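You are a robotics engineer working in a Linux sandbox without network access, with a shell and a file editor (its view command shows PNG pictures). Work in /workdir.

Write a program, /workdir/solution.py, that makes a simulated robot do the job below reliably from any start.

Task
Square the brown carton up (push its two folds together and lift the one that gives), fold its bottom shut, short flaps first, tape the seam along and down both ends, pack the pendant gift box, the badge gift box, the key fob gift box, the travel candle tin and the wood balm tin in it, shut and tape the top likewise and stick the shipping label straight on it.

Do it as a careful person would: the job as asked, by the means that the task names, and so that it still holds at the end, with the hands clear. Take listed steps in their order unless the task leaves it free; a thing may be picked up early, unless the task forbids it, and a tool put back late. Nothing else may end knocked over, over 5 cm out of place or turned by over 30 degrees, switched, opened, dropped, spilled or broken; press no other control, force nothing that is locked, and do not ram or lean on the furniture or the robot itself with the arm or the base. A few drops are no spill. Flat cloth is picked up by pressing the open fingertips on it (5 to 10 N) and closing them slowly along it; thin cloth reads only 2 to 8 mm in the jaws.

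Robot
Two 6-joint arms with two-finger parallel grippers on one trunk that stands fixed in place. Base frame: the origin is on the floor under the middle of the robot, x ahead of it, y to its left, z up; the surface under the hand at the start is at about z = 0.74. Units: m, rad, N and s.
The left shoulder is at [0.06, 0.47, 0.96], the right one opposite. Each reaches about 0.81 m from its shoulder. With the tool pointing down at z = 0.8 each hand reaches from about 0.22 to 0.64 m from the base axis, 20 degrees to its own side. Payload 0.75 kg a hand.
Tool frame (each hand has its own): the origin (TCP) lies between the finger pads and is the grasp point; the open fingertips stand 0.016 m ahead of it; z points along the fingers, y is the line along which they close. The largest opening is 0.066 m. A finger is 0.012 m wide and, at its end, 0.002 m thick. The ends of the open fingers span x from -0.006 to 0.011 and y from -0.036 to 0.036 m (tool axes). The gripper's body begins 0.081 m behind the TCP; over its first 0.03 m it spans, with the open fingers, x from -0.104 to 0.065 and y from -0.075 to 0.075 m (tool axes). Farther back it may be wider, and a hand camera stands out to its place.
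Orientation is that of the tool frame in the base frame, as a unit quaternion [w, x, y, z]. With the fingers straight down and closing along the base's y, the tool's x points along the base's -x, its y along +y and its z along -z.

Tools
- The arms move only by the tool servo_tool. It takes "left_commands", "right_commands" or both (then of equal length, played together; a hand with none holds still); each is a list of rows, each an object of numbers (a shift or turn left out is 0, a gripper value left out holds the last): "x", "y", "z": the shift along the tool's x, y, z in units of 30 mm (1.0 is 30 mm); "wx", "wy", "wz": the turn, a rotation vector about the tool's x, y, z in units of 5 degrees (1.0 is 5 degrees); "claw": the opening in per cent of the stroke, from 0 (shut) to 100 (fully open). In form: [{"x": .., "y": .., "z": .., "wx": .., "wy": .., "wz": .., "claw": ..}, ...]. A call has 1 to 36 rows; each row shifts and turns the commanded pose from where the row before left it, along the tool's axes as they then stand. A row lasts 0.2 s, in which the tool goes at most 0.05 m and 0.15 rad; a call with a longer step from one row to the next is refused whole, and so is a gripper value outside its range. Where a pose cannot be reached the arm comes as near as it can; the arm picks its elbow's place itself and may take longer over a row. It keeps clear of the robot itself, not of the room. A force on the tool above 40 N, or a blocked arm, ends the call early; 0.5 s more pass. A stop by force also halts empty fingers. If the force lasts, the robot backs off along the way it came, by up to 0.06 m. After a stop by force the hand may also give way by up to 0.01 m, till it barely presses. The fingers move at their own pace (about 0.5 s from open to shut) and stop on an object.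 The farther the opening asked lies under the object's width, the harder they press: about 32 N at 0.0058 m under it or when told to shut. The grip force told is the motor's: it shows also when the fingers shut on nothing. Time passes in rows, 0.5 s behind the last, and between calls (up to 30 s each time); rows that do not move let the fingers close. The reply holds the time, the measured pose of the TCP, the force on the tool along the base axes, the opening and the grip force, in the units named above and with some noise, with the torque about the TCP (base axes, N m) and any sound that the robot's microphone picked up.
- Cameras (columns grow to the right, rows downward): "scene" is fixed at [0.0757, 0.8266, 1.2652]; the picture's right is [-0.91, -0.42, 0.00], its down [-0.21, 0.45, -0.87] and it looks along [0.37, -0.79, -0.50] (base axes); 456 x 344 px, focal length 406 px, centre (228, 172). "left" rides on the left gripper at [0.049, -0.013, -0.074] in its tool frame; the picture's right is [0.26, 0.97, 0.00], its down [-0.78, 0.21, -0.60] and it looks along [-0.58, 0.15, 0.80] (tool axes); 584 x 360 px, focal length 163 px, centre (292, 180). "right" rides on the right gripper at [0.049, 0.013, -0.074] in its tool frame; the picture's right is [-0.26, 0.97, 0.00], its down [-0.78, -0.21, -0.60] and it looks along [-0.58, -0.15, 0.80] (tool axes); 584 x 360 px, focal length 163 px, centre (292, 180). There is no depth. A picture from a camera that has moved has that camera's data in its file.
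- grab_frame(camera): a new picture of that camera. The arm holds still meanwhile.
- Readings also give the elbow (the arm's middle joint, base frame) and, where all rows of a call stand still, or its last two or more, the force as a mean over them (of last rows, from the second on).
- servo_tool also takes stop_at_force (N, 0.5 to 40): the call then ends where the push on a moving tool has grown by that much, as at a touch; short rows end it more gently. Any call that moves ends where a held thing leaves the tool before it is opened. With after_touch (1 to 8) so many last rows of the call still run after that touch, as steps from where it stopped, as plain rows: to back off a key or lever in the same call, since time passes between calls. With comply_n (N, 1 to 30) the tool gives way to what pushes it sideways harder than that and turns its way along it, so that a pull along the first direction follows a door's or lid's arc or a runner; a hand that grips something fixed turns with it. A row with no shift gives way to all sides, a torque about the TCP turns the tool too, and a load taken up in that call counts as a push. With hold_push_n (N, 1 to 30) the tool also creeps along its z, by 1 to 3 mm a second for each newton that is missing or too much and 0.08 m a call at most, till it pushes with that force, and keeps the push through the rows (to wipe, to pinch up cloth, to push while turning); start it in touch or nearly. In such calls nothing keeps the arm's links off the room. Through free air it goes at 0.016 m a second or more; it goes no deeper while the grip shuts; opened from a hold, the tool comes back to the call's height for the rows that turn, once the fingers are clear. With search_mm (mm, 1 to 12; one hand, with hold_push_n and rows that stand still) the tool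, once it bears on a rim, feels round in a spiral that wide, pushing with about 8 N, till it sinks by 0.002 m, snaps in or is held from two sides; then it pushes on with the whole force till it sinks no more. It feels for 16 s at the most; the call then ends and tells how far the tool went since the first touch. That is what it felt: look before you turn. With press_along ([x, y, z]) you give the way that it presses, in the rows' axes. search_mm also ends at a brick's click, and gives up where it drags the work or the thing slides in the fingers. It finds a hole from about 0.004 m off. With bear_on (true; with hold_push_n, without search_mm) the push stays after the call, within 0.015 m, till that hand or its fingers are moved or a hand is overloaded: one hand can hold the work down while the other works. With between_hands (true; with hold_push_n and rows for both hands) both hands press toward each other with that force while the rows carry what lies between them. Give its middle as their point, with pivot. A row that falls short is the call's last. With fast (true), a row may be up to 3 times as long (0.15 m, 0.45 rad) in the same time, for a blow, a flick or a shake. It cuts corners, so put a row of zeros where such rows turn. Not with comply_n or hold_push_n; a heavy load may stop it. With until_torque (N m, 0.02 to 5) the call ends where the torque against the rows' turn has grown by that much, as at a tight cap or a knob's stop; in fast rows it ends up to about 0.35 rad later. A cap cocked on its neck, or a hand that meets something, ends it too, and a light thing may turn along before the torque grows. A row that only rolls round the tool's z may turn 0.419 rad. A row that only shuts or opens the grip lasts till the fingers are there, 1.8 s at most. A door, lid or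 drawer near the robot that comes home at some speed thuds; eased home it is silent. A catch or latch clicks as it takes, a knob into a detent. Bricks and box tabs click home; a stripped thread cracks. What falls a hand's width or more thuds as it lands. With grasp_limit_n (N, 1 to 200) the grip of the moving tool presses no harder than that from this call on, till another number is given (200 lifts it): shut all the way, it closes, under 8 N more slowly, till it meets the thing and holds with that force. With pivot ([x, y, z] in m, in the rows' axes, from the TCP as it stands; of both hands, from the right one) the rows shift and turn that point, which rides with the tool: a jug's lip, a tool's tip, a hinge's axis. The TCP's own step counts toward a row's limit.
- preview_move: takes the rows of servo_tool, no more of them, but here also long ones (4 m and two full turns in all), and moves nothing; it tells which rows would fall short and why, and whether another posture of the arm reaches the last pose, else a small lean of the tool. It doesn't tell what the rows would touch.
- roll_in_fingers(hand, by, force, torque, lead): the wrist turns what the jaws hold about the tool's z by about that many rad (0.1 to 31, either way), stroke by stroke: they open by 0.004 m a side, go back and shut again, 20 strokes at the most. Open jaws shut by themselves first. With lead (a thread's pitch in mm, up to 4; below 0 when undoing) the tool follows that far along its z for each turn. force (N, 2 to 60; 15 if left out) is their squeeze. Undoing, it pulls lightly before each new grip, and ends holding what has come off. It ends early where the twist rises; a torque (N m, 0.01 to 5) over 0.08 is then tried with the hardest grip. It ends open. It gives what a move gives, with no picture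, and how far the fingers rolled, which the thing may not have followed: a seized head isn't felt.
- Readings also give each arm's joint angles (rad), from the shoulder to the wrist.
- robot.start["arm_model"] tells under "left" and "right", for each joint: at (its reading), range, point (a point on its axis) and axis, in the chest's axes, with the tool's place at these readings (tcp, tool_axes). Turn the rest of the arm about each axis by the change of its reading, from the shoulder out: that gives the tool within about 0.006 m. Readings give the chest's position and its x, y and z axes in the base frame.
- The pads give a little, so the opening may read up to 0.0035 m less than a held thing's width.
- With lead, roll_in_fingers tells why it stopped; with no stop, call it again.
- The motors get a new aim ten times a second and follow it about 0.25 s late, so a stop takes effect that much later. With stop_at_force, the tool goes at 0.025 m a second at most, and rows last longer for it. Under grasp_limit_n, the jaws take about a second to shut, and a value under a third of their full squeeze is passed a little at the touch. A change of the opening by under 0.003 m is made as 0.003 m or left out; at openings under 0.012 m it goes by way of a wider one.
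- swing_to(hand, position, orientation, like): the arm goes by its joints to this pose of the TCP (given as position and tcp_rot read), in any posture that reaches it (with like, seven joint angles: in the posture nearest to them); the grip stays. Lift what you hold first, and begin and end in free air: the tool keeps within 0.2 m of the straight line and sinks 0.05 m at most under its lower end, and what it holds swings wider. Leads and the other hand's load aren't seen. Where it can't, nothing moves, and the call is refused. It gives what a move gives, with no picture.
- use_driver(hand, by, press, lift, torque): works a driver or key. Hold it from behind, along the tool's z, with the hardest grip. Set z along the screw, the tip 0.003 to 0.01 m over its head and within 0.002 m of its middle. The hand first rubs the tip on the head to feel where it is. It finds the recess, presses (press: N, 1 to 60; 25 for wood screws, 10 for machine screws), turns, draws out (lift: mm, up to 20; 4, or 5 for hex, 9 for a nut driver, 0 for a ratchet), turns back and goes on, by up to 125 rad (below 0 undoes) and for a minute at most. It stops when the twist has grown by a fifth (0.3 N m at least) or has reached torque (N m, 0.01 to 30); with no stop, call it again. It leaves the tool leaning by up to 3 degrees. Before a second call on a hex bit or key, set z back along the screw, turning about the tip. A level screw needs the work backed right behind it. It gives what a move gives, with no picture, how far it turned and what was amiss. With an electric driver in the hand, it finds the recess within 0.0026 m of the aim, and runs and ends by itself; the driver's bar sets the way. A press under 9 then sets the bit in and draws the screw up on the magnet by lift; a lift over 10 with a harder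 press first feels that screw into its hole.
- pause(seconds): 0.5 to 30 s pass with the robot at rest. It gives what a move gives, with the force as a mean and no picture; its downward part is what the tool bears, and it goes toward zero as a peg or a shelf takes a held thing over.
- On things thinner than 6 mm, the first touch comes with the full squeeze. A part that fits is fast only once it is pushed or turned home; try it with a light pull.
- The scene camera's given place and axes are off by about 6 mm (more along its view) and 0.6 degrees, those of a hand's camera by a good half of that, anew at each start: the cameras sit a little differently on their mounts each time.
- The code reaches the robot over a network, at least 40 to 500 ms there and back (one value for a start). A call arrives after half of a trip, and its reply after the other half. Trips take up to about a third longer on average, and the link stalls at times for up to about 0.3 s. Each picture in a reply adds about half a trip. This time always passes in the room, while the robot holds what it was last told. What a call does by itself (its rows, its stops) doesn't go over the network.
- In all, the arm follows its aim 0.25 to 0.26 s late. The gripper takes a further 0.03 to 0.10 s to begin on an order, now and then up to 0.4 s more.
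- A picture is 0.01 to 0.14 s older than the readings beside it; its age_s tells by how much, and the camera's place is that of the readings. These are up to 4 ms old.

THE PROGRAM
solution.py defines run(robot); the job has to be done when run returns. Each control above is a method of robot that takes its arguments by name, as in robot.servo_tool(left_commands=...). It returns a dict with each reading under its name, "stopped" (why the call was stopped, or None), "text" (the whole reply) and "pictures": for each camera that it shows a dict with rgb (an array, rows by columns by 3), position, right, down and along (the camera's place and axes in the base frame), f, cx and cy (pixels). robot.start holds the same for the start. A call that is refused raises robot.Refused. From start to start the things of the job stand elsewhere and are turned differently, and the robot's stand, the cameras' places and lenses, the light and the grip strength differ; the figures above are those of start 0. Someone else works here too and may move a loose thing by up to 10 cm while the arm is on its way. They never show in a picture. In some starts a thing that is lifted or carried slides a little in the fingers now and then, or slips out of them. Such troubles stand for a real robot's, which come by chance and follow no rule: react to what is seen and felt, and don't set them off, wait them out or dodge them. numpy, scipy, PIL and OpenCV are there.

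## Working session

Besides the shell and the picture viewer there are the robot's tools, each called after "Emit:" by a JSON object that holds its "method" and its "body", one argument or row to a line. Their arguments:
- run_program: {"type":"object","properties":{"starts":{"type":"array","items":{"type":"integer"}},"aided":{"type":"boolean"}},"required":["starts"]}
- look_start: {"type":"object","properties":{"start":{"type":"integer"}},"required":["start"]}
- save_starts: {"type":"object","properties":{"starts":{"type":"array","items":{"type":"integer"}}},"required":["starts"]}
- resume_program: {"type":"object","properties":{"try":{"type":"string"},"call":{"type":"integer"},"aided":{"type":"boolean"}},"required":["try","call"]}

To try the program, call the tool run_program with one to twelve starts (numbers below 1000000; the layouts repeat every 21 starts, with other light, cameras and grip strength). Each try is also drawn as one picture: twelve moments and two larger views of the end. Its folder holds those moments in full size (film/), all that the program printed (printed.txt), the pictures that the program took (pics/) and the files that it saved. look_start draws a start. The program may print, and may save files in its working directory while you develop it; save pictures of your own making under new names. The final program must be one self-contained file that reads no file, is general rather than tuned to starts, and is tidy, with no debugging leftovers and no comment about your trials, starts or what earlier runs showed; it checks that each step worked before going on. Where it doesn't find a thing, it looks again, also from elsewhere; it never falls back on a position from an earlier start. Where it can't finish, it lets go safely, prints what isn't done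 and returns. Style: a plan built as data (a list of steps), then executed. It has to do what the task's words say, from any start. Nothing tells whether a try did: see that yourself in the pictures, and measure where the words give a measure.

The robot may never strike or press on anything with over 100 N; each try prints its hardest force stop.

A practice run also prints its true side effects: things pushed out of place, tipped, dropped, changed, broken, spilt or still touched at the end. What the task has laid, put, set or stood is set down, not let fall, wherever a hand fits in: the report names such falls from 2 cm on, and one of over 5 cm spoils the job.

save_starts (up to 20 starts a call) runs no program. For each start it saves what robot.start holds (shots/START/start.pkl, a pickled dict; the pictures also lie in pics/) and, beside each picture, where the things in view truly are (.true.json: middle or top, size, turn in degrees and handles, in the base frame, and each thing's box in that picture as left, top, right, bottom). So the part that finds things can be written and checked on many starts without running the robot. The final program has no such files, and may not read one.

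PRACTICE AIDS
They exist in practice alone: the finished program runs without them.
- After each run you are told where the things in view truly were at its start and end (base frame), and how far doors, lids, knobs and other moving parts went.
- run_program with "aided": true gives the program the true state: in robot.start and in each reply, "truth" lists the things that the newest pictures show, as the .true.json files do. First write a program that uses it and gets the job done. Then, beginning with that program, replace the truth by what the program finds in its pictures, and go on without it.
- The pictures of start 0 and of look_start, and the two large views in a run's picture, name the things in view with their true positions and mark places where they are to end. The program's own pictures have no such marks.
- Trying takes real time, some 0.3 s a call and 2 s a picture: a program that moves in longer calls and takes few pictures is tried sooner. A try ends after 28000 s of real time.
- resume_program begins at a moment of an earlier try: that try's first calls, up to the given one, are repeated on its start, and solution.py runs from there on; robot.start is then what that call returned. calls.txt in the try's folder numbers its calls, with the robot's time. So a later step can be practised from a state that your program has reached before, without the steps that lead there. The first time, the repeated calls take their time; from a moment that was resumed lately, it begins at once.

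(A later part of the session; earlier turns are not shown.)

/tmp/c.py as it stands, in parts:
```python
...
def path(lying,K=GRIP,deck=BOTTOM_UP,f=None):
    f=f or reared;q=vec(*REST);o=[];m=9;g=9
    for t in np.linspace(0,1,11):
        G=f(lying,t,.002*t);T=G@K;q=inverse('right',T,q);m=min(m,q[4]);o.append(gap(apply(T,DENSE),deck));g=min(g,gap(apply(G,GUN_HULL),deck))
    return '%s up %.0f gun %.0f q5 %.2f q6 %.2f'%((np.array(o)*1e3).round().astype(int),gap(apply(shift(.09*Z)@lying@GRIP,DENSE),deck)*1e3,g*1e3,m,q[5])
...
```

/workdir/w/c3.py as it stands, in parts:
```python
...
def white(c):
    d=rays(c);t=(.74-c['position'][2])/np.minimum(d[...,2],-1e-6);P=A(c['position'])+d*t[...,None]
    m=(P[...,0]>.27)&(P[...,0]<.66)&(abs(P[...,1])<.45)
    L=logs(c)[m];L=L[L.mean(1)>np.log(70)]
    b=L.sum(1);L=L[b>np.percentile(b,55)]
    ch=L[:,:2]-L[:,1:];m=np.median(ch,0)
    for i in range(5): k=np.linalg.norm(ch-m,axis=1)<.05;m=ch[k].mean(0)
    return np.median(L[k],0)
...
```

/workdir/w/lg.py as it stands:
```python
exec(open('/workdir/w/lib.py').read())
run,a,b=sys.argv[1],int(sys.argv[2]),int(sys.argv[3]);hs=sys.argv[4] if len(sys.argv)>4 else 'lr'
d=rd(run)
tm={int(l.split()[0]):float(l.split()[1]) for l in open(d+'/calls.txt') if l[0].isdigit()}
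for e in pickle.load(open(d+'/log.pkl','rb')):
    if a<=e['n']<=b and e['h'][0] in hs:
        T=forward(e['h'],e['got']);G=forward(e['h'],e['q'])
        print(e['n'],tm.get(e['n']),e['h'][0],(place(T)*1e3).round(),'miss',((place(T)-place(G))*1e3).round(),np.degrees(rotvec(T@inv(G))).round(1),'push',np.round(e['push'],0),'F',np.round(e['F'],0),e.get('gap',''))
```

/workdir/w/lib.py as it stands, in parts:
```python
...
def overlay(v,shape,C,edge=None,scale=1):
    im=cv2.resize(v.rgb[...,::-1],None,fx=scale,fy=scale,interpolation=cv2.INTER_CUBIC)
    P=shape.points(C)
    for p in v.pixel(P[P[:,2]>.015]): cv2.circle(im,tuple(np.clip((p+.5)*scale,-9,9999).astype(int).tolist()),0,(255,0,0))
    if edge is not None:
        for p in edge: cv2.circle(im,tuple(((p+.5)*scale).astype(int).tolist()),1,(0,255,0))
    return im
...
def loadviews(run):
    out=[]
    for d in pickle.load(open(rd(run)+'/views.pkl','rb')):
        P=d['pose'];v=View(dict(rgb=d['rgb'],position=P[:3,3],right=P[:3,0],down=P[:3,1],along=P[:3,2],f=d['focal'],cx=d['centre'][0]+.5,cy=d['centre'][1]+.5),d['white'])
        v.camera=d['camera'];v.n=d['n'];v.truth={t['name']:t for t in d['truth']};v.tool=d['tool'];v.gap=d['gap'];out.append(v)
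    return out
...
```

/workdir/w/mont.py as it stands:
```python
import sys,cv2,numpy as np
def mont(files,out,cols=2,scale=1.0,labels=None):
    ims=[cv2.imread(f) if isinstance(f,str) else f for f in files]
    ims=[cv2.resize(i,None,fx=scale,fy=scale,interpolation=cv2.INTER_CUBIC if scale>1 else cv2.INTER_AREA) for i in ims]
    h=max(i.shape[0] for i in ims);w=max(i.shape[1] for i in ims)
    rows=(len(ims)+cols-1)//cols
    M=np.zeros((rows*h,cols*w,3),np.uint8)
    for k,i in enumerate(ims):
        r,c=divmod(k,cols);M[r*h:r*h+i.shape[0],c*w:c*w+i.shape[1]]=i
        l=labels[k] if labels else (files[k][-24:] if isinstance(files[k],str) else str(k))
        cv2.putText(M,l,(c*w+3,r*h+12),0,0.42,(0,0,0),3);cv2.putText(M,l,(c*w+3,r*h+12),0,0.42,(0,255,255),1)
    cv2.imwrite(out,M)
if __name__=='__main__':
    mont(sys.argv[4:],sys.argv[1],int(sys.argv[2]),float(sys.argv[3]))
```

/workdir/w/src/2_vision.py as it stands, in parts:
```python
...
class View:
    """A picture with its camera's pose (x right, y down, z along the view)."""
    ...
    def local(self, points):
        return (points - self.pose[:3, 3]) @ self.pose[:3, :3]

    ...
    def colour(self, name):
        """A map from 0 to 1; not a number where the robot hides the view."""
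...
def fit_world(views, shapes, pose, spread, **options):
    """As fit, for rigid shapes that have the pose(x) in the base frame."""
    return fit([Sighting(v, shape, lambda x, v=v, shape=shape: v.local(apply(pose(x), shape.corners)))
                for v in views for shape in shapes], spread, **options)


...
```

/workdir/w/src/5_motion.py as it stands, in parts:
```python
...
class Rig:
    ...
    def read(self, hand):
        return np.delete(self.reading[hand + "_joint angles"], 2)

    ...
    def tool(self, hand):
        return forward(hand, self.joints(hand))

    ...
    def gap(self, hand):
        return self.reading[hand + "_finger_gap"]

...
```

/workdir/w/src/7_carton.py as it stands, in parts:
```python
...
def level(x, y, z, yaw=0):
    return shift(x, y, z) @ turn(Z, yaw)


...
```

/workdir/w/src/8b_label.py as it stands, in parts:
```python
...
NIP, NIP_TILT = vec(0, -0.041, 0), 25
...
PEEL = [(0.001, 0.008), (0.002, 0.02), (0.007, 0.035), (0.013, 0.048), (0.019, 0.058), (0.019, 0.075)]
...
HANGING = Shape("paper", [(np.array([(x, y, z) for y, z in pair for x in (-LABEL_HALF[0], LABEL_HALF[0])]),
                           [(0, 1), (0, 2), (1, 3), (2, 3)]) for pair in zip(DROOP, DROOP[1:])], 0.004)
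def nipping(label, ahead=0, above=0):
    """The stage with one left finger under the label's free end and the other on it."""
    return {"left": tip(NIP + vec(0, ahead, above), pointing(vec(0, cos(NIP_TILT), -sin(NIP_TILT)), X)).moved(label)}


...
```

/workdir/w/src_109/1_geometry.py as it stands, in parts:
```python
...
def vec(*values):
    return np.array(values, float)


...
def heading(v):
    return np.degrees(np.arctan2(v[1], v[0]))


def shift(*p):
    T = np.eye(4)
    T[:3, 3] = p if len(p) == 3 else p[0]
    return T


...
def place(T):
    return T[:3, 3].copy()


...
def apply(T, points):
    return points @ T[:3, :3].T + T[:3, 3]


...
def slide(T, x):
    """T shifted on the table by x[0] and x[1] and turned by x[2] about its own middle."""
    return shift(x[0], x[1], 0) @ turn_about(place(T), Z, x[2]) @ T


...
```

```bash
cd /workdir; cat w/src/8b_label*; head -c 3000 runs/113_start123/printed.txt; python3 w/lg.py 113_start123 765 812 l; ls runs/113_start123/pics | grep png | tail -32 | tr '\n' ' '
```

```text
# ---------------------------------------------------------------- the label

NIP, NIP_TILT = vec(0, -0.041, 0), 25
# How far the fingertips are ahead of their place at the flat label, and above it, while it peels off or rolls on.
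PEEL = [(0.001, 0.008), (0.002, 0.02), (0.007, 0.035), (0.013, 0.048), (0.019, 0.058), (0.019, 0.075)]
# The label as it hangs from the fingertips, in level axes.
DROOP = [(-0.0145, 0.007), (0.02, -0.009), (0.036, -0.02), (0.079, -0.057)]
HANGING = Shape("paper", [(np.array([(x, y, z) for y, z in pair for x in (-LABEL_HALF[0], LABEL_HALF[0])]),
                           [(0, 1), (0, 2), (1, 3), (2, 3)]) for pair in zip(DROOP, DROOP[1:])], 0.004)


def nipping(label, ahead=0, above=0):
    """The stage with one left finger under the label's free end and the other on it."""
    return {"left": tip(NIP + vec(0, ahead, above), pointing(vec(0, cos(NIP_TILT), -sin(NIP_TILT)), X)).moved(label)}


def pressing(label, x, y, above=0, force=0):
    """The stage with the right fingertips on a point of the label, or over it."""
    return {"right": tip(apply(label, vec(x, y, above)), tilted(label @ axes(-Y, -X, -Z), -90, 32), -Z * force)}


def slide_out(job, label):
    """Open the left hand a little and draw it from under the label."""
    job.rig.move(nipping(label, 0.003, 0.012), claw=20, grasp_limit_n=200)
    job.put_back.clear()
    job.rig.move(nipping(label, -0.035, 0.012), step=0.003)
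    job.rig.move(nipping(label, -0.06, 0.15))


def return_label(job, label):
    job.rig.nudge(left=Z * 0.08)
    job.rig.travel(nipping(label, 0, 0.14))
    job.rig.move(*[nipping(label, *point) for point in reversed(PEEL)], step=0.005)
    slide_out(job, label)


def take_label(job):
    """Take the label by the end that stands out from the feeder, and peel it off."""
    rig = job.rig

    def above(pose):
        return tip(apply(pose, vec(0, -0.05, 0.08)), homeward("left", shift(place(pose)) @ DOWN, 30))

    label = approach(job, "left", LABEL, above)
    rig.travel({"left": REST})
    rig.swing("left", rig.arms["left"].solve(nipping(label, -0.03, 0.13)["left"].pose, -vec(*REST)))
    rig.move(nipping(label, -0.04, 0.06))
    share, label = LABEL.match(rig.look("left"), label)
    if share < 0.6:
        raise Trouble("the label is not where it is expected")
    rig.move(nipping(label, -0.035), claw=45)
    rig.settle("left")
    rig.move(nipping(label), nipping(label, 0.001, 0.005), step=0.008)
    rig.settle("left")
    rig.grip("left", 0, limit=15)
    job.put_back["left"] = partial(return_label, label=label)
    rig.move(*[nipping(label, *point) for point in PEEL], step=0.005)
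    rig.move(nipping(label, 0, 0.14))


def aim_label(job, label):
    """Bring the hanging label over its place; returns the frame that the fingers have to go by for that."""
    rig, aim, hover = job.rig, label, label @ shift(NIP + vec(0, *PEEL[-1]))
    rig.travel(nipping(label, 0, 0.14))
    rig.travel(pressing(label, 0, 0.1, 0.07), claw=100)
    for _ in range(4):
        rig.move(nipping(aim, *PEEL[-1]))
        rig.settle("left")
        result = fit_world([rig.look("right")], [HANGING], lambda x: shift(x[3] * Z) @ slide(hover, x),
                           (0.012, 0.012, 8, 0.004))
        if result.share < 0.55:
            raise Trouble("the label is not in the hand")
        if norm(result.x[:2]) < 0.003 and abs(result.x[2]) < 1:
            break
        aim = hover @ inv(slide(hover, result.x)) @ aim
    return aim


def see_label(job, expected):
    """Where the label lies on the carton."""
    job.rig.move(pressing(expected, 0, 0.07, 0.08), claw=100)
    result = fit_world([job.rig.look("right")], [PAPER], lambda x: slide(expected, x), (0.012, 0.012, 6))
    if result.share < 0.6:
        raise Trouble("the label does not lie flat on the carton")
    return slide(expected, result.x)


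def press(job, label, points):
    job.rig.move(pressing(label, *points[0], 0.02), claw=0)
    job.rig.move(*[pressing(label, *point, above, force) for point in points
                   for above, force in ((0.005, 0), (0, 0), (0, 8), (0, 8), (0, 0), (0.005, 0))], step=0.012)


def lay_label(job, berth):
    """Roll the label on from its far end, and hold it down while the finger under it slides out."""
    rig = job.rig
    take_label(job)
    track(job, ("right", "scene"))
    label = job.carton.deck() @ berth
    aim = aim_label(job, label)
    rig.move(*[nipping(aim, *point) for point in reversed(PEEL)], step=0.004)
    press(job, label, [(0, 0.045), (0, 0.025)])
    rig.move(pressing(label, 0, 0.005, 0.005), pressing(label, 0, 0.005), pressing(label, 0, 0.005, 0, 8), step=0.008)
    slide_out(job, aim)
    rig.move(pressing(label, 0, 0.005), pressing(label, 0, 0.005, 0.02), step=0.008)
    rig.swing("left", vec(*REST))


def press_label(job, berth):
    """Press the label down all over, from the middle outward."""
    label = see_label(job, job.carton.deck() @ berth)
    columns = zip((0.0095, -0.0095, -0.0285, 0.0285), (1, -1, 1, -1))
    press(job, label, [(x, way * y) for x, way in columns for y in np.linspace(0.0475, -0.0475, 6)])
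    job.rig.move(pressing(label, 0, 0, 0.08))
    watch(job)
    track(job)
    on_top = inv(job.carton.deck()) @ see_label(job, job.carton.deck() @ berth)
    job.rig.travel(dict.fromkeys(HANDS, REST))
    if abs(wrap(heading(on_top[:3, 0]), 180)) > 5 or (abs(apply(on_top, PAPER.corners)) > (0.082, END, 1)).any():
        raise Trouble("the label does not lie straight on the top")
 [0] m0.95 m0.90 [1] >> 67  front [0.428, -0.008, 0.742] yaw 0.0 tilt 0 est [420.6  -8.9 742. ] -0.4 78 w 78.1
 m0.84 [2] >> 80  c 386,-1,866 y-1 e -8,0,-0 0.1 w 88.9
 m0.91 [3] >> 99  c 415,-85,866 y47 e -5,6,-0 -0.6 w 89.6
 m0.84 [4]   G 190 before at -5,-105,27 e-t -4,7,-4 t1 l-2 y-1 miss 1,-1,-0 F 8,-3,-2 g21.7
    # 193 heard: rip
   193 pressed l miss [-2.   0.9 -1.8] [ 0.2 -0.  -0.4] F [ 0.1 -2.2 28.7] g58 r miss [-1.2 -0.4 -4.6] [-0.4  0.1  0.4] F [2.8 0.1 6.4] g22
    # 194 heard: rip, rip
   194 rolled l miss [-2.   0.9 -1.8] [ 0.2 -0.  -0.4] F [-1.3  0.  30.4] g58 r miss [ 0.1 -2.6 -5.1] [-0.5  0.1  0.5] F [6.2 4.9 1.1] g22
   G 201 before at -9,-23,28 e-t -1,8,-4 t1 l-1 y-2 miss 2,0,3 F -5,1,-5 g21.7
    # 205 heard: rip
   205 pressed l miss [ 0.9  2.9 -2.1] [ 0.1 -0.2 -0.1] F [ 3.1 -3.1 22. ] g0 r miss [ 0.4 -4.4 -6. ] [-0.9  0.1  0.3] F [ 1.9 -0.4  5.2] g22
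    # 206 heard: rip
   206 rolled l miss [ 0.9  2.9 -2.1] [ 0.1 -0.2 -0.1] F [ 2.5 -1.2 23.3] g0 r miss [-1.7 -2.2 -6.3] [-0.5  0.3 -0.1] F [-1.1 -4.5 -3.7] g22
 m0.75Could not tape the bottom: the tape does not stick all the way.
   FAILED at call 267 ['tape:1548']
 >> 268  c 411,-91,866 y47 e -5,6,-0 0.5 w 87.4 ft 2
 m0.84 m0.77   G 346 before at -0,-104,26 e-t -1,8,-4 t1 l-1 y-4 miss 3,-0,-1 F 9,-4,-2 g21.7
   350 pressed l miss [-1.5  2.9 -1.8] [ 0.5  0.1 -0.1] F [-0.5  1.1 29.7] g60 r miss [-0.7 -3.4 -5.9] [-0.9  0.1  0.3] F [2.  0.5 4.9] g22
    # 351 heard: rip, snap, rip
   351 rolled l miss [-1.5  2.9 -1.8] [ 0.5  0.1 -0.1] F [-1.7  2.  30.3] g60 r miss [ 0.5 -5.3 -6. ] [-1.   0.1  0.4] F [6.2 6.1 1.9] g22
   G 358 before at -1,-21,27 e-t -2,7,-4 t1 l-1 y-2 miss -0,-1,1 F -6,1,-7 g21.7
    # 361 heard: rip
   361 pressed l miss [-0.1  1.1 -1.9] [ 0.2 -0.2 -0.3] F [ 1.8 -1.5 21.4] g0 r miss [-0.6 -3.8 -5.6] [-0.7  0.3 -0.1] F [2.5 1.8 5. ] g22
    # 362 heard: rip, rip, rip, rip
   362 rolled l miss [-0.5  1.1 -2. ] [ 0.2  0.  -0.2] F [ 1.2 -1.4 21.7] g0 r miss [ 2.3 -4.  -5.4] [-0.7 -0.1 -0. ] F [-1.4 -6.8 -1.2] g22
 m0.74 [5] m0.83 [6] m0.82 [7] m0.74 [8] >> 460  c 369,45,792 y-1 e -8,0,1 -0.7 w 87.5 lb 95
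 m0.76 [9] m0.65 I penda t 0 38,-4,-35 [10] m0.70 I badge t 0 -39,4,-32 [11] m0.67 I key f t 0 -38,3,-5 [12] m0.67 I trave t 0 40,2,-3 [13] m0.80 I wood  t 0 -24,2,18 [14] >> 600  c 366,47,792 y-2 e -8,-0,0 -1.3 w 87.5 lb 94 ft -38 bt -39 rb 94
    # 608 STOP row 1 (right hand): the held thing left the tool; the commanded pose is no
 m0.73 [15] >> 622  c 419,-85,792 y47 e -5,6,1 -1.1 w 87.5 ft -38 bt -39 rb 94
 m0.78 [16]   G 713 before at 2,-102,26 e-t -8,7,-4 t1 l-2 y5 miss -0,-2,-1 F 9,-3,-4 g22.0
    # 718 heard: rip
   718 pressed l miss [-1.4  1.7 -3.3] [ 0.4  0.1 -0.1] F [ 1.6 -3.  27.1] g58 r miss [-0.4 -2.  -5.4] [-0.4 -0.   0.2] F [ 0.9 -0.4  4. ] g22
    # 719 heard: rip, rip
   719 rolled l miss [-1.4  1.7 -3.3] [ 0.4  0.1 -0.1] F [-0.2 -1.  28.6] g58 r miss [-1.7 -5.  -6.4] [-0.8  0.2  0.4] F [ 5.7  6.5 -1. ] g22
   G 726 before at -5,-18,27 e-t -1,7,-4769 1252.3 l [433. -17. 856.] miss [-2.  1. -2.] [0.1 0.4 0. ] push [0. 0. 0.] F [ 0. -2. -3.] 0.0
770 1254.5 l [434.  84. 917.] miss [-0.  1. -1.] [-0.1  0.2 -0.1] push [0. 0. 0.] F [ 7. -4. -2.] 0.0
771 1257.7 l [ 329.  421. 1001.] miss [-1. -0.  1.] [-0.1 -0.  -0.1] push [0. 0. 0.] F [ 5. -1.  1.] 0.0
783 1290.0 l [ 353.  165. 1045.] miss [-0. -0.  0.] [0.2 0.2 0.1] push [0. 0. 0.] F [-4.  4. -2.] 65.8
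786 1294.5 l [289.  26. 908.] miss [-0.  0. -1.] [ 0.3 -0.1 -0.4] push [0. 0. 0.] F [ 0. -0.  2.] 65.8
789 1298.9 l [ 353.  163. 1048.] miss [ 0. -1.  3.] [-0.4 -0.3  0.3] push [0. 0. 0.] F [ 3. -3. -2.] 65.8
790 1301.7 l [479. 343. 910.] miss [-0.  1. -0.] [0.  0.1 0. ] push [0. 0. 0.] F [-0. -0.  3.] 65.8
792 1304.2 l [ 329.  421. 1002.] miss [-1.  0.  2.] [-0.3 -0.5 -0. ] push [0. 0. 0.] F [ 0. -1. -3.] 65.8
794 1309.0 l [439. 342. 881.] miss [ 1.  1. -0.] [ 0.1 -0.2  0.1] push [0. 0. 0.] F [ 1. -0.  3.] 65.8
796 1310.9 l [443. 341. 822.] miss [ 0.  1. -0.] [ 0.1 -0.3 -0.2] push [0. 0. 0.] F [-2.  2.  4.] 29.9
797 1313.0 l [479. 341. 827.] miss [1. 1. 0.] [ 0.1 -0.   0.2] push [0. 0. 0.] F [-1. -1. -5.] 29.9
798 1315.1 l [480. 340. 829.] miss [ 1. -0.  2.] [ 0.3 -0.5 -0. ] push [0. 0. 0.] F [0. 2. 0.] 0.0
799 1319.5 l [497. 341. 898.] miss [1. 0. 1.] [-0.  -0.6  0.2] push [0. 0. 0.] F [-1.  1. -6.] 0.0
800 1321.0 l [477. 342. 963.] miss [-1.  1.  1.] [ 0.3 -0.3  0.3] push [0. 0. 0.] F [ 3. -1. -4.] 0.0
803 1325.4 l [390. -26. 992.] miss [-1. -0. -0.] [ 0.1  0.1 -0.1] push [0. 0. 0.] F [-5.  5.  1.] 0.0
805 1329.2 l [406. -38. 929.] miss [1. 0. 2.] [-0.3  0.1  0.2] push [0. 0. 0.] F [-4.  6.  2.] 0.0
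806 1330.2 l [406. -38. 928.] miss [2. 1. 1.] [ 0.4 -0.7 -0.1] push [0. 0. 0.] F [-1.  3.  2.] 0.0
807 1331.1 l [405. -39. 928.] miss [ 0. -0.  1.] [-0.4  0.2  0.4] push [0. 0. 0.] F [-0. -0.  1.] 0.0
810_right.png 823_right.png 825_right.png 828_right.png 835_left.png 836_right.png 838_left.png 839_right.png 842_left.png 846_left.png 852_right.png 853_scene.png 859_right.png 860_scene.png 879_left.png 880_right.png 881_scene.png 883_left.png 887_left.png 898_right.png 899_scene.png 906_right.png 907_scene.png 926_left.png 927_right.png 928_scene.png 930_left.png 934_left.png 943_right.png 944_scene.png 949_right.png 950_scene.png 
```

```bash
cd /workdir/runs/113_start123/pics; python3 /workdir/w/mont.py /workdir/w/a.png 3 0.85 842_left.png 846_left.png 852_right.png 853_scene.png 859_right.png 860_scene.png 887_left.png 906_right.png 949_right.png;python3 /workdir/w/lg.py 113_start123 809 830 l
```

```text
816 1341.5 l [ 402.  -39. 1005.] miss [-2. -1. -2.] [-0.1  0.2 -0.2] push [0. 0. 0.] F [ 0. -1. -4.] 0.0
817 1344.9 l [477. 342. 963.] miss [-0.  2.  2.] [-0.3 -0.2  0.3] push [0. 0. 0.] F [ 5. -3. -2.] 0.0
818 1351.8 l [479. 340. 830.] miss [ 0. -0.  0.] [ 0.1 -0.4 -0. ] push [0. 0. 0.] F [-2.  2.  3.] 0.0
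819 1352.8 l [481. 340. 835.] miss [1. 0. 1.] [ 0.  -0.5 -0. ] push [0. 0. 0.] F [-2. -0. -5.] 13.0
820 1356.3 l [443. 342. 835.] miss [0. 1. 1.] [-0.  -0.5  0.3] push [0. 0. 0.] F [ 4. -1. -6.] 13.0
821 1358.9 l [418. 342. 975.] miss [-0.  1.  3.] [-0.2 -0.4  0.1] push [0. 0. 0.] F [ 1. -1. -4.] 13.0
823 1361.3 l [418. 342. 975.] miss [1. 0. 1.] [-0.2 -0.1  0.1] push [0. 0. 0.] F [-0.  0. -2.] 66.1
824 1362.2 l [404. 343. 983.] miss [0. 1. 2.] [-0.2 -0.3  0. ] push [0. 0. 0.] F [ 4. -3. -2.] 66.1
825 1363.6 l [ 403.  342. 1023.] miss [-1.  1.  2.] [-0.1 -0.5 -0.1] push [0. 0. 0.] F [ 1. -0. -3.] 66.1
827 1369.3 l [ 352.  164. 1045.] miss [-1. -0. -0.] [ 0.2 -0.1  0.1] push [0. 0. 0.] F [-5.  4. -2.] 66.1
```

View /workdir/w/a.png

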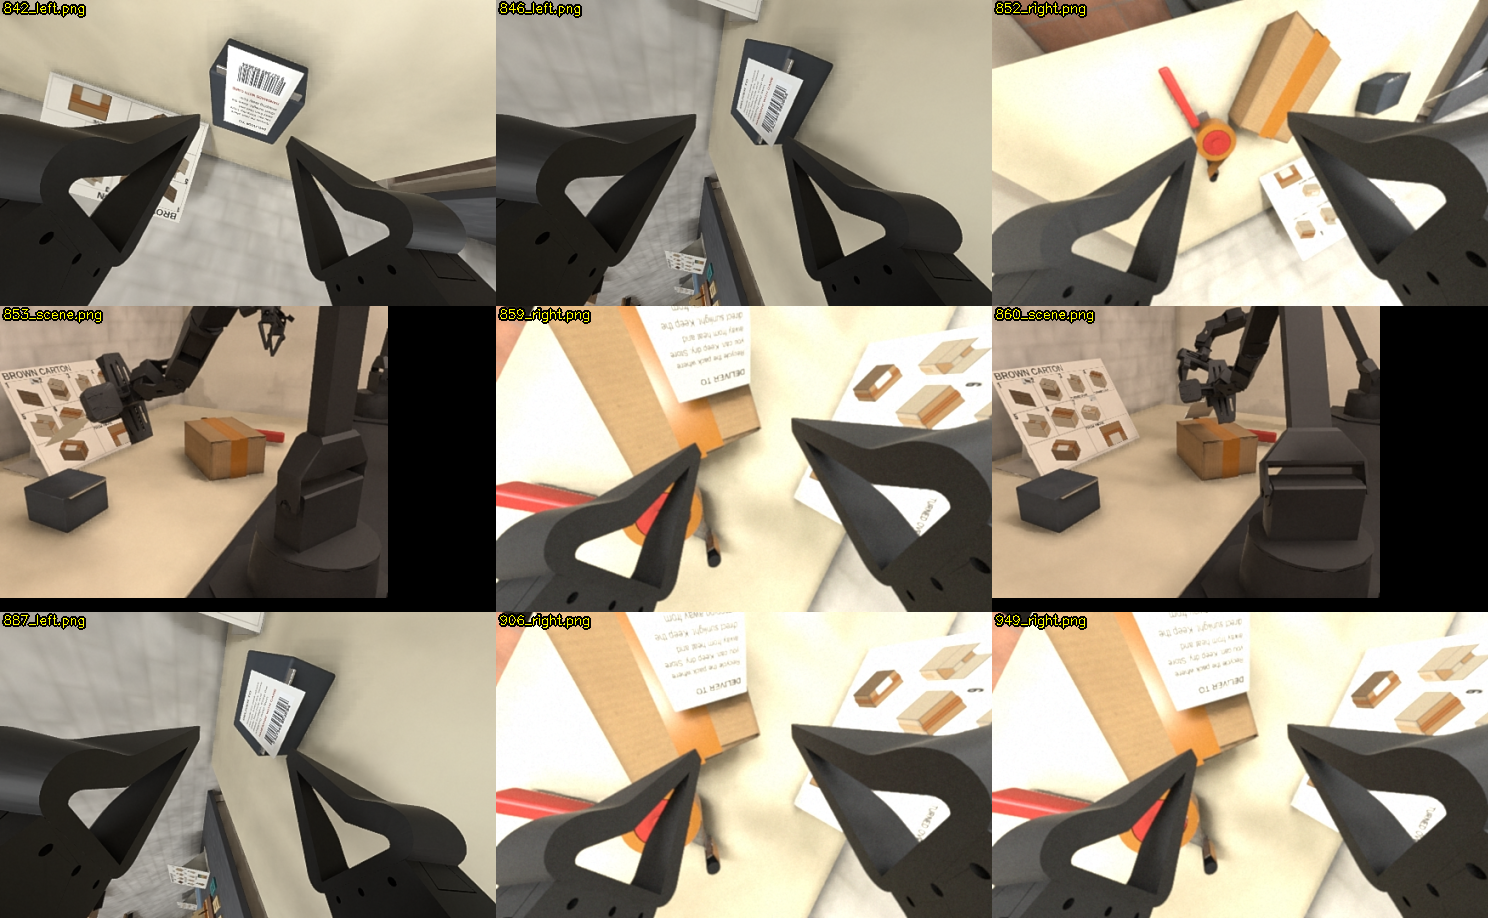

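```bash
cd /workdir; cat w/src/2_vision*; grep -n "PAPER\|LABEL" w/src/3_things*; cat w/lib.py w/off.py
```

```text
# ---------------------------------------------------------------- vision

def ramp(a, low, high):
    return np.clip((a - low) / (high - low), 0, 1)


def hue(middle, width, low, high):
    def likeness(u, v, _):
        return ramp(np.hypot(u, v), low, high) * ramp(-abs(wrap(heading((u, v)) - middle)), -width - 10, -width)

    return likeness


# How much a pixel looks like each material, from u = log(red / green), v = log(green / blue)
# and its brightness, all taken against the table's colour.
COLOURS = {
    "card": lambda u, v, b: ramp(0.62 * u + 0.78 * v, 0.09, 0.19) * ramp(v - 0.55 * u, -0.02, 0.04),
    "dark": lambda u, v, b: ramp(-b, -0.62, -0.3),
    "slate": lambda u, v, b: ramp(-v, 0.06, 0.13) * ramp(-b, -0.85, -0.6),
    "white": lambda u, v, b: ramp(-v, 0.03, 0.08) * ramp(b, 0.7, 1.1),
    "paper": lambda u, v, b: ramp(-v, 0.02, 0.065) * ramp(b, 0.45, 0.7),
    "red": lambda u, v, b: ramp(u - abs(v), 0.15, 0.4),
    "orange": hue(58, 14, 0.3, 0.5),
    "yellow": hue(86, 10, 0.2, 0.7),
    "green": hue(130, 28, 0.08, 0.3),
    "teal": hue(190, 15, 0.15, 0.5),
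    "purple": hue(290, 14, 0.2, 0.5),
    "pink": hue(328, 16, 0.12, 0.32),
}


class View:
    """A picture with its camera's pose (x right, y down, z along the view)."""

    def __init__(self, picture, white=None):
        self.rgb = picture["rgb"]
        self.height, self.width = self.rgb.shape[:2]
        self.told = shift(picture["position"]) @ axes(picture["right"], picture["down"], picture["along"])
        self.pose = self.told
        self.focal = picture["f"]
        self.centre = vec(picture["cx"], picture["cy"]) - 0.5
        logs = np.log(cv2.GaussianBlur(self.rgb.astype(np.float32), (0, 0), 0.7) + 6)
        self.white = self.table_colour(logs) if white is None else white
        logs -= self.white
        self.u, self.v = logs[..., 0] - logs[..., 1], logs[..., 1] - logs[..., 2]
        self.bright = np.exp(logs.max(2))
        self.maps = {}

    def table_colour(self, logs):
        spots = self.on_plane(self.pixels(), TABLE)
        logs = logs[(abs(spots[..., 0] - 0.465) < 0.195) & (abs(spots[..., 1]) < 0.45)]
        logs = logs[logs.mean(1) > np.log(70)]
        logs = logs[logs.sum(1) >= np.percentile(logs.sum(1), 55)]
        hues = logs[:, :2] - logs[:, 1:]
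        mode = np.median(hues, 0)
        for _ in range(5):
            near = norm(hues - mode, axis=1) < 0.05
            mode = hues[near].mean(0)
        return np.median(logs[near], 0)

    def pixels(self):
        return np.dstack(np.meshgrid(np.arange(self.width), np.arange(self.height))).astype(float)

    def on_plane(self, pixels, z):
        rays = np.concatenate([(pixels - self.centre) / self.focal, np.ones(pixels.shape[:-1] + (1,))], -1)
        rays = rays @ self.pose[:3, :3].T
        return place(self.pose) + rays * ((z - self.pose[2, 3]) / np.minimum(rays[..., 2:], -1e-6))

    def local(self, points):
        return (points - self.pose[:3, 3]) @ self.pose[:3, :3]

    def pixel(self, local):
        return self.centre + self.focal * local[..., :2] / np.maximum(local[..., 2:], 1e-3)

    def colour(self, name):
        """A map from 0 to 1; not a number where the robot hides the view."""
        if name not in self.maps:
            likeness = COLOURS[name](self.u, self.v, self.bright)
            if name not in ("dark", "slate", "white", "paper", "red"):
                likeness = np.where(self.bright < 0.385, np.nan, likeness)
            self.maps[name] = likeness.astype(np.float32)
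        return self.maps[name]


def sample(image, pixels):
    pixels = np.clip(pixels, -9, 9999).astype(np.float32)
    return cv2.remap(image, pixels, None, cv2.INTER_LINEAR, borderMode=cv2.BORDER_CONSTANT, borderValue=np.nan)


CUBE_EDGES = [(i, i | bit) for i in range(8) for bit in (1, 2, 4) if not i & bit]


def block(xs, ys, zs):
    return np.array([[x, y, z] for x in xs for y in ys for z in zs], float)


def box(xs, ys, zs):
    return block(xs, ys, zs), CUBE_EDGES


def prism(outline, zs):
    corners, n = np.array([(x, y, z) for z in zs for x, y in outline]), len(outline)
    rims = [(k + i, k + (i + 1) % n) for k in range(0, len(corners), n) for i in range(n)]
    return corners, rims + [(i, i + n) for i in range(len(corners) - n)]


def drum(x, y, radius, zs):
    return prism([(x + radius * cos(a), y + radius * sin(a)) for a in range(0, 360, 12)], zs)


class Shape:
    """Convex parts of one colour, with points spread along their edges."""

    def __init__(self, colour, parts, step=0.006):
        self.colour = colour
        self.corners = np.vstack([corners for corners, _ in parts])
        spots, first = [], 0
        for number, (corners, edges) in enumerate(parts):
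            for i, j in edges:
                n = max(1, int(norm(corners[i] - corners[j]) / step))
                spots += [(first + i, first + j, number, (k + 0.5) / n) for k in range(n)]
            first += len(corners)
        spots = np.array(spots)
        self.i, self.j, self.part = spots[:, :3].astype(int).T
        self.t = spots[:, 3:]
        self.owner = np.concatenate([[n] * len(corners) for n, (corners, _) in enumerate(parts)])

    def points(self, corners, which=slice(None)):
        return corners[self.i[which]] * (1 - self.t[which]) + corners[self.j[which]] * self.t[which]

    def draw(self, view, corners):
        mask, points = np.zeros((view.height, view.width), np.uint8), self.points(corners)
        for n in range(self.owner[-1] + 1):
            part = np.vstack([points[self.part == n], corners[self.owner == n]])
            part = part[part[:, 2] > 0.015]
            if len(part) > 2:
                cv2.fillConvexPoly(mask, cv2.convexHull(np.round(view.pixel(part) * 8).astype(np.int32)), 1, shift=3)
        return mask.astype(np.float32)


@dataclass
class Sighting:
    """A shape in a view; corners(x) gives its corners in the camera's frame for the unknowns x."""
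    view: View
    shape: Shape
    corners: callable

    def match(self, x, reach):
        """Look for the colour's edge within `reach` pixels of each point of the outline."""
        view, shape, corners = self.view, self.shape, self.corners(x)
        points = shape.points(corners)
        pixels = view.pixel(points)
        run = view.pixel(points + (corners[shape.j] - corners[shape.i]) * 1e-3) - pixels
        normals = np.c_[run[:, 1], -run[:, 0]] / (norm(run, axis=1)[:, None] + 1e-12)
        sides = sample(shape.draw(view, corners), np.stack([pixels + 1.6 * normals, pixels - 1.6 * normals], 1))
        which = np.where((points[:, 2] > 0.03) & (abs(sides[:, 0] - sides[:, 1]) > 0.6))[0]
        self.which, self.normals, self.edge, self.visible = which, normals[which], pixels[which], 0
        if not len(which):
            return
        normals = normals[which] * np.sign(sides[which, 1] - sides[which, 0])[:, None]
        steps = np.arange(-reach - 4, reach + 5)
        profile = sample(view.colour(shape.colour), pixels[which, None] + normals[:, None] * steps[:, None])
        windows = np.lib.stride_tricks.sliding_window_view(profile, 9, 1)
        drop = np.nan_to_num(windows @ vec(1, 1, 1, 1, 0, -1, -1, -1, -1) / 4, nan=-1)
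        best, rows = (drop - 0.25 * abs(steps[4:-4]) / reach).argmax(1), np.arange(len(which))
        w, found = windows[rows, best], drop[rows, best] > 0.45
        fine = (w[:, 1:8].sum(1) - 3.5 * (w[:, 0] + w[:, 8])) / np.maximum(w[:, 0] - w[:, 8], 0.3)
        self.which, self.normals = which[found], normals[found]
        self.edge = (pixels[which] + normals * (best - reach + fine)[:, None])[found]
        self.visible = int((~np.isnan(windows[:, reach]).any(1)).sum())

    def misses(self, x):
        pixels = self.view.pixel(self.shape.points(self.corners(x), self.which))
        return ((pixels - self.edge) * self.normals).sum(1)


@dataclass
class Fit:
    x: np.ndarray
    spread: np.ndarray
    hits: int
    share: float


def fit(sightings, spread, reaches=(24, 24, 16, 10, 6, 4, 4), x=None):
    """The unknowns that lay the outlines on the pictures' edges; each is 0 give or take its spread."""
    spread = np.asarray(spread, float)
    x = np.zeros(len(spread)) if x is None else x

    def misses(x):
        return np.concatenate([s.misses(x) for s in sightings])

    for reach in reaches:
        for s in sightings:
            s.match(x, reach)
        r, width = misses(x), max(reach / 4, 1.2)
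        slopes = np.column_stack([(misses(x + 1e-3 * step) - r) / 1e-3 for step in np.diag(spread)])
        for _ in range(3):
            weighted = slopes.T / (2 * width * (1 + (r / width) ** 2)) ** 2
            normal = weighted @ slopes + np.eye(len(x))
            x = x - spread * np.linalg.solve(normal, weighted @ r + x / spread)
            r = misses(x)
    hits = int((abs(r) < 2).sum())
    return Fit(x, spread * np.sqrt(np.diag(inv(normal))), hits, hits / max(sum(s.visible for s in sightings), 1))


def best_of(found):
    """The pair (score, thing) with the highest score."""
    return max(found, key=lambda pair: pair[0])


def fit_world(views, shapes, pose, spread, **options):
    """As fit, for rigid shapes that have the pose(x) in the base frame."""
    return fit([Sighting(v, shape, lambda x, v=v, shape=shape: v.local(apply(pose(x), shape.corners)))
                for v in views for shape in shapes], spread, **options)


def spot(views, shapes, height, yaws):
    """A rough pose for shapes that lie on the table: where they cover the most of their colours."""
    cell = 0.005
    xs, ys = np.arange(0.15, 0.8, cell), np.arange(-0.6, 0.6, cell)
    scores = np.zeros((len(yaws), len(xs), len(ys)), np.float32)
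    for shape in shapes:
        z = TABLE + height + shape.corners[:, 2].mean()
        ground = np.dstack([*np.meshgrid(xs, ys, indexing="ij"), np.full(scores.shape[1:], z)])
        votes = np.zeros(scores.shape[1:], np.float32)
        for view in views:
            local = view.local(ground)
            votes += np.nan_to_num(sample(view.colour(shape.colour), view.pixel(local)) - 0.25) * (local[..., 2] > 0.05)
        for score, yaw in zip(scores, yaws):
            corners, patch = apply(turn(Z, yaw), shape.corners)[:, 1::-1] / cell + 50, np.zeros((101, 101), np.float32)
            for n in range(shape.owner[-1] + 1):
                cv2.fillConvexPoly(patch, cv2.convexHull(np.round(corners[shape.owner == n]).astype(np.int32)), 1)
            score += cv2.filter2D(votes, -1, patch / patch.sum(), borderType=cv2.BORDER_CONSTANT)
    k, i, j = np.unravel_index(scores.argmax(), scores.shape)
    return shift(xs[i], ys[j], TABLE + height) @ turn(Z, yaws[k])
126:LABEL_HALF = vec(0.038, 0.057)
127:SHEET = prism(LABEL_HALF * vec((1, 1), (-1, 1), (-1, -1), (1, -1)), (0,))
128:PAPER = Shape("paper", [SHEET], 0.004)
130:LABEL = Thing("shipping label", [Shape("white", [SHEET], 0.004), FEEDER], 0.075, range(-170, -9, 10))
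131:THINGS = (PENDANT, BADGE, KEY_FOB, CANDLE, BALM, GUN, LABEL)
import glob,pickle,time,sys,os
for f in sorted(glob.glob('/workdir/w/src/*.py')): exec(compile(open(f).read(),f,'exec'))
np.set_printoptions(suppress=True,linewidth=200,precision=2)
sys.path.insert(0,'/workdir/w')
from mont import mont
def j6(q): return np.array([q[i] for i in(0,1,3,4,5,6)])
def mkview(pic,cam,white,joints=None):
    v=View(pic,white);v.camera=cam
    if cam!='scene': v.joints=inverse(cam,v.told@inv(MOUNT[cam]),joints) if 0 else joints;v.in_tool=inv(forward(cam,joints))@v.told
    return v
def overlay(v,shape,C,edge=None,scale=1):
    im=cv2.resize(v.rgb[...,::-1],None,fx=scale,fy=scale,interpolation=cv2.INTER_CUBIC)
    P=shape.points(C)
    for p in v.pixel(P[P[:,2]>.015]): cv2.circle(im,tuple(np.clip((p+.5)*scale,-9,9999).astype(int).tolist()),0,(255,0,0))
    if edge is not None:
        for p in edge: cv2.circle(im,tuple(((p+.5)*scale).astype(int).tolist()),1,(0,255,0))
    return im
BODY=np.vstack([block((-.002,.008),(-.035,.035),(.016,)),block((-.02,.02),(-.078,.078),(-.071,-.096)),block((.04,.062),(-.03,.03),(-.071,-.091)),block((-.115,0),(-.02,.02),(-.094,-.139)),block((-.03,.03),(-.03,.03),(-.2,))])
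def loadviews(run):
    out=[]
    for d in pickle.load(open(rd(run)+'/views.pkl','rb')):
        P=d['pose'];v=View(dict(rgb=d['rgb'],position=P[:3,3],right=P[:3,0],down=P[:3,1],along=P[:3,2],f=d['focal'],cx=d['centre'][0]+.5,cy=d['centre'][1]+.5),d['white'])
        v.camera=d['camera'];v.n=d['n'];v.truth={t['name']:t for t in d['truth']};v.tool=d['tool'];v.gap=d['gap'];out.append(v)
    return out
def rectify(v,T,xs,ys,res=.0005,grid=.02,gamma=.8):
    us=np.arange(*xs,res);ws=np.arange(ys[1],ys[0],-res);U,W=np.meshgrid(us,ws)
    uv=v.pixel(v.local(apply(T,np.dstack([U,W,0*U])))).astype(np.float32)
    im=cv2.remap((255*(v.rgb[...,::-1]/255.)**gamma).astype(np.uint8),uv[...,0],uv[...,1],cv2.INTER_CUBIC)
    for u in np.arange(np.ceil(xs[0]/grid)*grid,xs[1]-res,grid):
        i=int((u-xs[0])/res);im[::5,i]=(255,0,0);cv2.putText(im,'%d'%round(u*1000),(i-12,25),0,.35,(0,0,0),1)
    for w in np.arange(np.ceil(ys[0]/grid)*grid,ys[1],grid):
        i=min(int((ys[1]-w)/res),len(ws)-1);im[i,::5]=(255,0,0);cv2.putText(im,'%d'%round(w*1000),(0,i),0,.35,(0,0,0),1)
    return im
def rd(run):
    p=f'/workdir/runs/{run}'.rstrip('/')
    return p if os.path.isdir(p) else glob.glob(p+'*')[0]
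exec(open('/workdir/w/lib.py').read())
import json
from PIL import Image
def pic(run,name):
    p=f'/workdir/runs/{run}/pics/{name}';d=json.load(open(p+'.json'));d={k:np.array(v) if isinstance(v,list) else v for k,v in d.items()};d['rgb']=np.array(Image.open(p+'.png').convert('RGB'));return d
CAM=shift(0.049,0.013,-0.074)@pointing(vec(-0.58,-0.15,0.80),vec(-0.26,0.97,0))
run='110_start67'
white=View(pic(run,'000_right')).white
def tv(name):
    v=View(pic(run,name),white);v.pose=CAM;return v
if __name__=='__main__':
    known=inv(GRIP);ims=[];labs=[]
    for n in (632,635,639,647,657,668,680,691,705,713,718,723,731,747,754,761,776,781):
        v=tv(f'{n}_right')
        r=fit_world([v],[HANDLE_AND_HUB],lambda x: nudge(x)@known,(0.003,0.002,0.003,0.02,0.08,0.08),reaches=(40,30,20,12,6,4,4))
        known=nudge(r.x)@known;D=known@GRIP
        print(n,r.hits,'%.2f'%r.share,place(D)*1e3,np.degrees(rotvec(D)),'roller',(apply(known,ROLLER)-apply(inv(GRIP),ROLLER))*1e3)
        if n in (632,723,731,761,776,781):
            im=overlay(v,HANDLE_AND_HUB,v.local(apply(known,HANDLE_AND_HUB.corners)));P=TAPE_ROLL.points(v.local(apply(known,TAPE_ROLL.corners)))
            for p in v.pixel(P): cv2.circle(im,tuple(np.clip(p,-9,999).astype(int).tolist()),1,(0,255,0))
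            ims.append(im);labs.append(str(n))
            if n in (761,776): ims.append(cv2.cvtColor((v.colour('red')*255).astype(np.uint8),8));labs.append('red')
    ims.append(cv2.cvtColor((np.nan_to_num(v.colour('orange'),nan=.3)*255).astype(np.uint8),8));labs.append('orange')
    mont(ims,'/workdir/w/a.png',3,.85,labs)
```

```bash
cd /workdir; ls runs/*/views.pkl | tail -30 | tr '\n' ' '; cat > /tmp/hang.py <<'E'
exec(open('/workdir/w/lib.py').read())
def hangs(run):
    out=[]
    for v in loadviews(run):
        if v.camera=='right' and v.gap['left']<.002 and v.gap['right']>.06 and abs(v.tool['left'][2,3]-.928)<.012 and v.tool['right'][2,3]<.95:
            lab=v.tool['left']@inv(nipping(np.eye(4),*PEEL[-1])['left'].pose)
            lab=level(*place(lab),heading(lab[:3,0]))
            out.append((v,lab@shift(NIP+vec(0,*PEEL[-1]))))
    return out
if __name__=='__main__':
    ims=[];labs=[]
    for run in sorted(glob.glob('/workdir/runs/109_*'))+['/workdir/runs/113_start123']:
        run=os.path.basename(run)
        for k,(v,hover) in enumerate(hangs(run)):
            pose=lambda x: shift(x[3] * Z) @ slide(hover, x)
            r=fit_world([v],[HANGING],pose,(0.012,0.012,8,0.004))
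            print(run,v.n,r.hits,'%.2f'%r.share,r.x*vec(1e3,1e3,1,1e3),r.spread*vec(1e3,1e3,1,1e3))
            if '113' in run or k==0 and len(ims)<6:
                ims+= [overlay(v,HANGING,v.local(apply(pose(r.x),HANGING.corners)))[:220,100:420],cv2.cvtColor((v.colour('paper')*255).astype(np.uint8),8)[:220,100:420]];labs+=[run,'']
    mont(ims,'/workdir/w/a.png',4,1,labs)
E
python3 /tmp/hang.py
```

```text
runs/105_start12/views.pkl runs/105_start22/views.pkl runs/105_start42/views.pkl runs/105_start44/views.pkl runs/105_start45/views.pkl runs/105_start50/views.pkl runs/106_start12/views.pkl runs/106_start22/views.pkl runs/106_start24/views.pkl runs/106_start42/views.pkl runs/106_start44/views.pkl runs/106_start45/views.pkl runs/106_start50/views.pkl runs/106_start51/views.pkl runs/107_start44/views.pkl runs/108_start44/views.pkl runs/109_start25/views.pkl runs/109_start26/views.pkl runs/109_start27/views.pkl runs/109_start28/views.pkl runs/109_start34/views.pkl runs/109_start35/views.pkl runs/109_start36/views.pkl runs/109_start37/views.pkl runs/109_start38/views.pkl runs/109_start39/views.pkl runs/109_start41/views.pkl runs/109_start44/views.pkl runs/111_start25/views.pkl runs/113_start123/views.pkl 109_start25 698 49 1.02 [ 0.33  4.21 -0.13 -3.18] [0.64 0.78 0.93 1.46]
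109_start25 703 50 1.00 [-0.17  3.54 -0.2  -3.16] [0.61 0.73 0.9  1.34]
109_start26 720 51 1.02 [ 0.85  2.34  0.07 -2.41] [0.6  0.69 0.88 1.35]
109_start27 695 54 1.00 [ 0.85 -0.48 -0.39 -3.43] [0.58 0.67 0.87 1.38]
109_start28 690 50 1.00 [ 1.34  2.05  0.27 -2.74] [0.64 0.76 0.92 1.38]
109_start34 757 48 1.00 [ 0.46  3.55 -0.16 -2.27] [0.65 0.81 0.94 1.36]
109_start34 762 49 1.00 [ 1.42  3.33 -0.16 -0.23] [0.63 0.7  0.89 1.29]
109_start35 718 48 1.00 [ 0.75  3.08 -0.07 -2.3 ] [0.65 0.84 0.95 1.45]
109_start35 722 50 1.00 [ 1.44  2.3  -0.43 -0.45] [0.61 0.64 0.87 1.23]
109_start35 726 48 1.00 [ 1.7   3.04 -0.22 -1.32] [0.64 0.74 0.91 1.32]
109_start36 729 50 1.00 [ 0.76  4.23  0.09 -1.49] [0.63 0.81 0.95 1.43]
109_start36 734 52 1.00 [ 0.33  3.84  0.08 -1.36] [0.6  0.72 0.89 1.38]
109_start37 704 48 1.00 [-2.33  5.24 -0.46 -1.39] [0.63 0.77 0.92 1.34]
109_start37 707 50 1.00 [-2.15  4.59 -0.12 -0.31] [0.57 0.7  0.87 1.26]
109_start38 703 49 1.00 [ 1.99  3.91  0.01 -2.17] [0.66 0.73 0.91 1.39]
109_start38 706 51 1.00 [ 0.94  3.2   0.12 -3.4 ] [0.62 0.71 0.88 1.38]
109_start39 701 50 1.00 [ 1.15  2.84  0.2  -1.79] [0.62 0.75 0.92 1.33]
109_start39 705 50 1.00 [ 0.39  2.74 -0.22 -2.18] [0.61 0.72 0.91 1.32]
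109_start41 688 52 1.00 [ 1.    0.88 -0.39 -2.09] [0.64 0.71 0.94 1.43]
109_start44 719 50 1.00 [ 2.11  0.41 -0.18 -1.92] [0.62 0.72 0.9  1.34]
109_start44 761 49 1.00 [ 0.88  1.33 -0.68 -1.24] [0.65 0.72 0.9  1.38]
109_start44 766 50 1.00 [ 0.04  1.77 -1.21 -1.28] [0.64 0.7  0.91 1.35]
109_start44 805 49 1.02 [ 0.99  1.09 -0.81 -1.3 ] [0.64 0.67 0.89 1.31]
113_start123 808 0 0.00 [0. 0. 0. 0.] [12. 12.  8.  4.]
113_start123 855 0 0.00 [0. 0. 0. 0.] [12. 12.  8.  4.]
113_start123 898 0 0.00 [0. 0. 0. 0.] [12. 12.  8.  4.]
```

View /workdir/w/a.png

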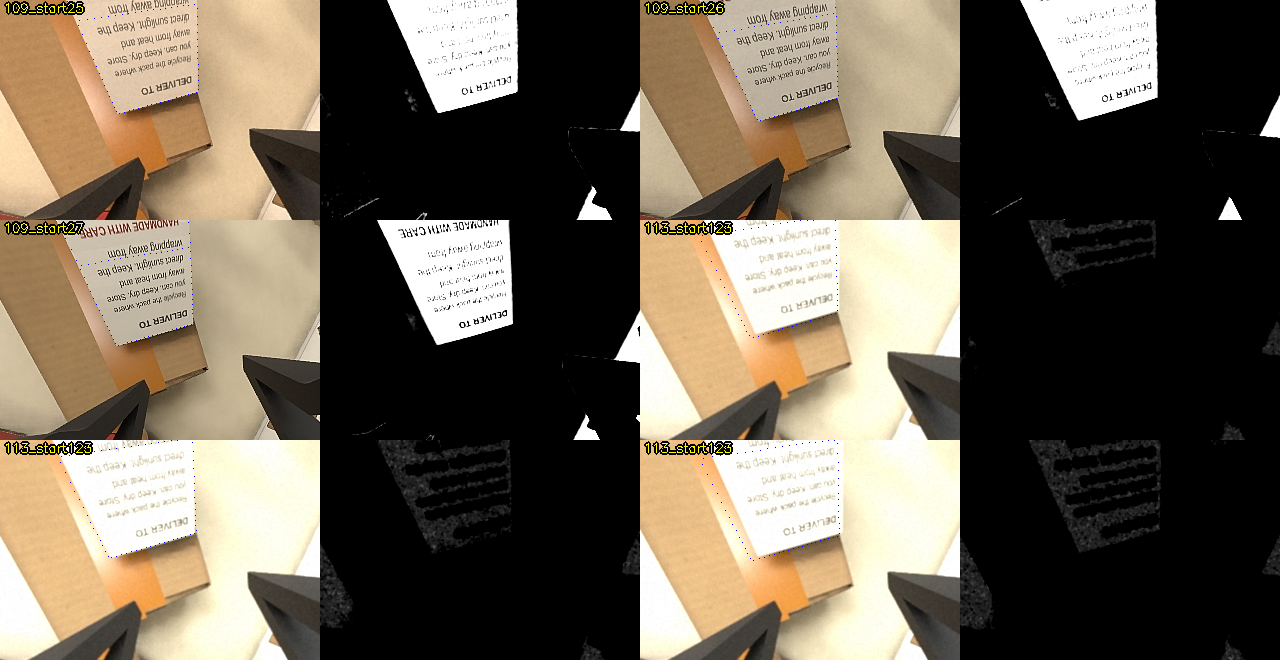

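```bash
cd /workdir; ls shots | wc -l; cat > /tmp/wh.py <<'E'
exec(open('/workdir/w/lib.py').read())
import json
from PIL import Image
def load(p):
    d=json.load(open(p+'.json'));d={k:np.array(v) if isinstance(v,list) else v for k,v in d.items()};d['rgb']=np.array(Image.open(p+'.png').convert('RGB'));return d
S={}
for d in glob.glob('/workdir/runs/*_start*')+glob.glob('/workdir/shots/*'):
    n=int(d.split('start')[-1].split('/')[-1])
    if os.path.exists(d+'/pics/000_right.json'): S[n]=d
if __name__=='__main__':
  print(len(S))
  for n in sorted(S):
    o=[]
    for c in ('left','right','scene'):
        v=View(load(f'{S[n]}/pics/000_{c}'));w=np.exp(v.white)-6
        o.append((w,v.white[0]-v.white[1],v.white[1]-v.white[2]))
    if max(w.max() for w,_,_ in o)>238: print(n,*['%s u%.3f v%.3f |'%(w.round(),a,b) for w,a,b in o])
E
python3 /tmp/wh.py
```

```text
21
64
11 [254. 254. 217.] u0.003 v0.153 | [201. 178. 144.] u0.119 v0.205 | [193. 172. 138.] u0.110 v0.210 |
39 [196. 201. 177.] u-0.028 v0.128 | [240. 230. 192.] u0.044 v0.175 | [191. 180. 149.] u0.059 v0.180 |
44 [222. 197. 159.] u0.116 v0.206 | [239. 222. 193.] u0.073 v0.136 | [192. 181. 153.] u0.054 v0.165 |
123 [182. 173. 151.] u0.047 v0.131 | [254. 254. 248.] u-0.000 v0.026 | [205. 178. 144.] u0.140 v0.203 |
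129 [246. 230. 194.] u0.067 v0.162 | [210. 195. 165.] u0.071 v0.164 | [188. 171. 142.] u0.090 v0.178 |
```

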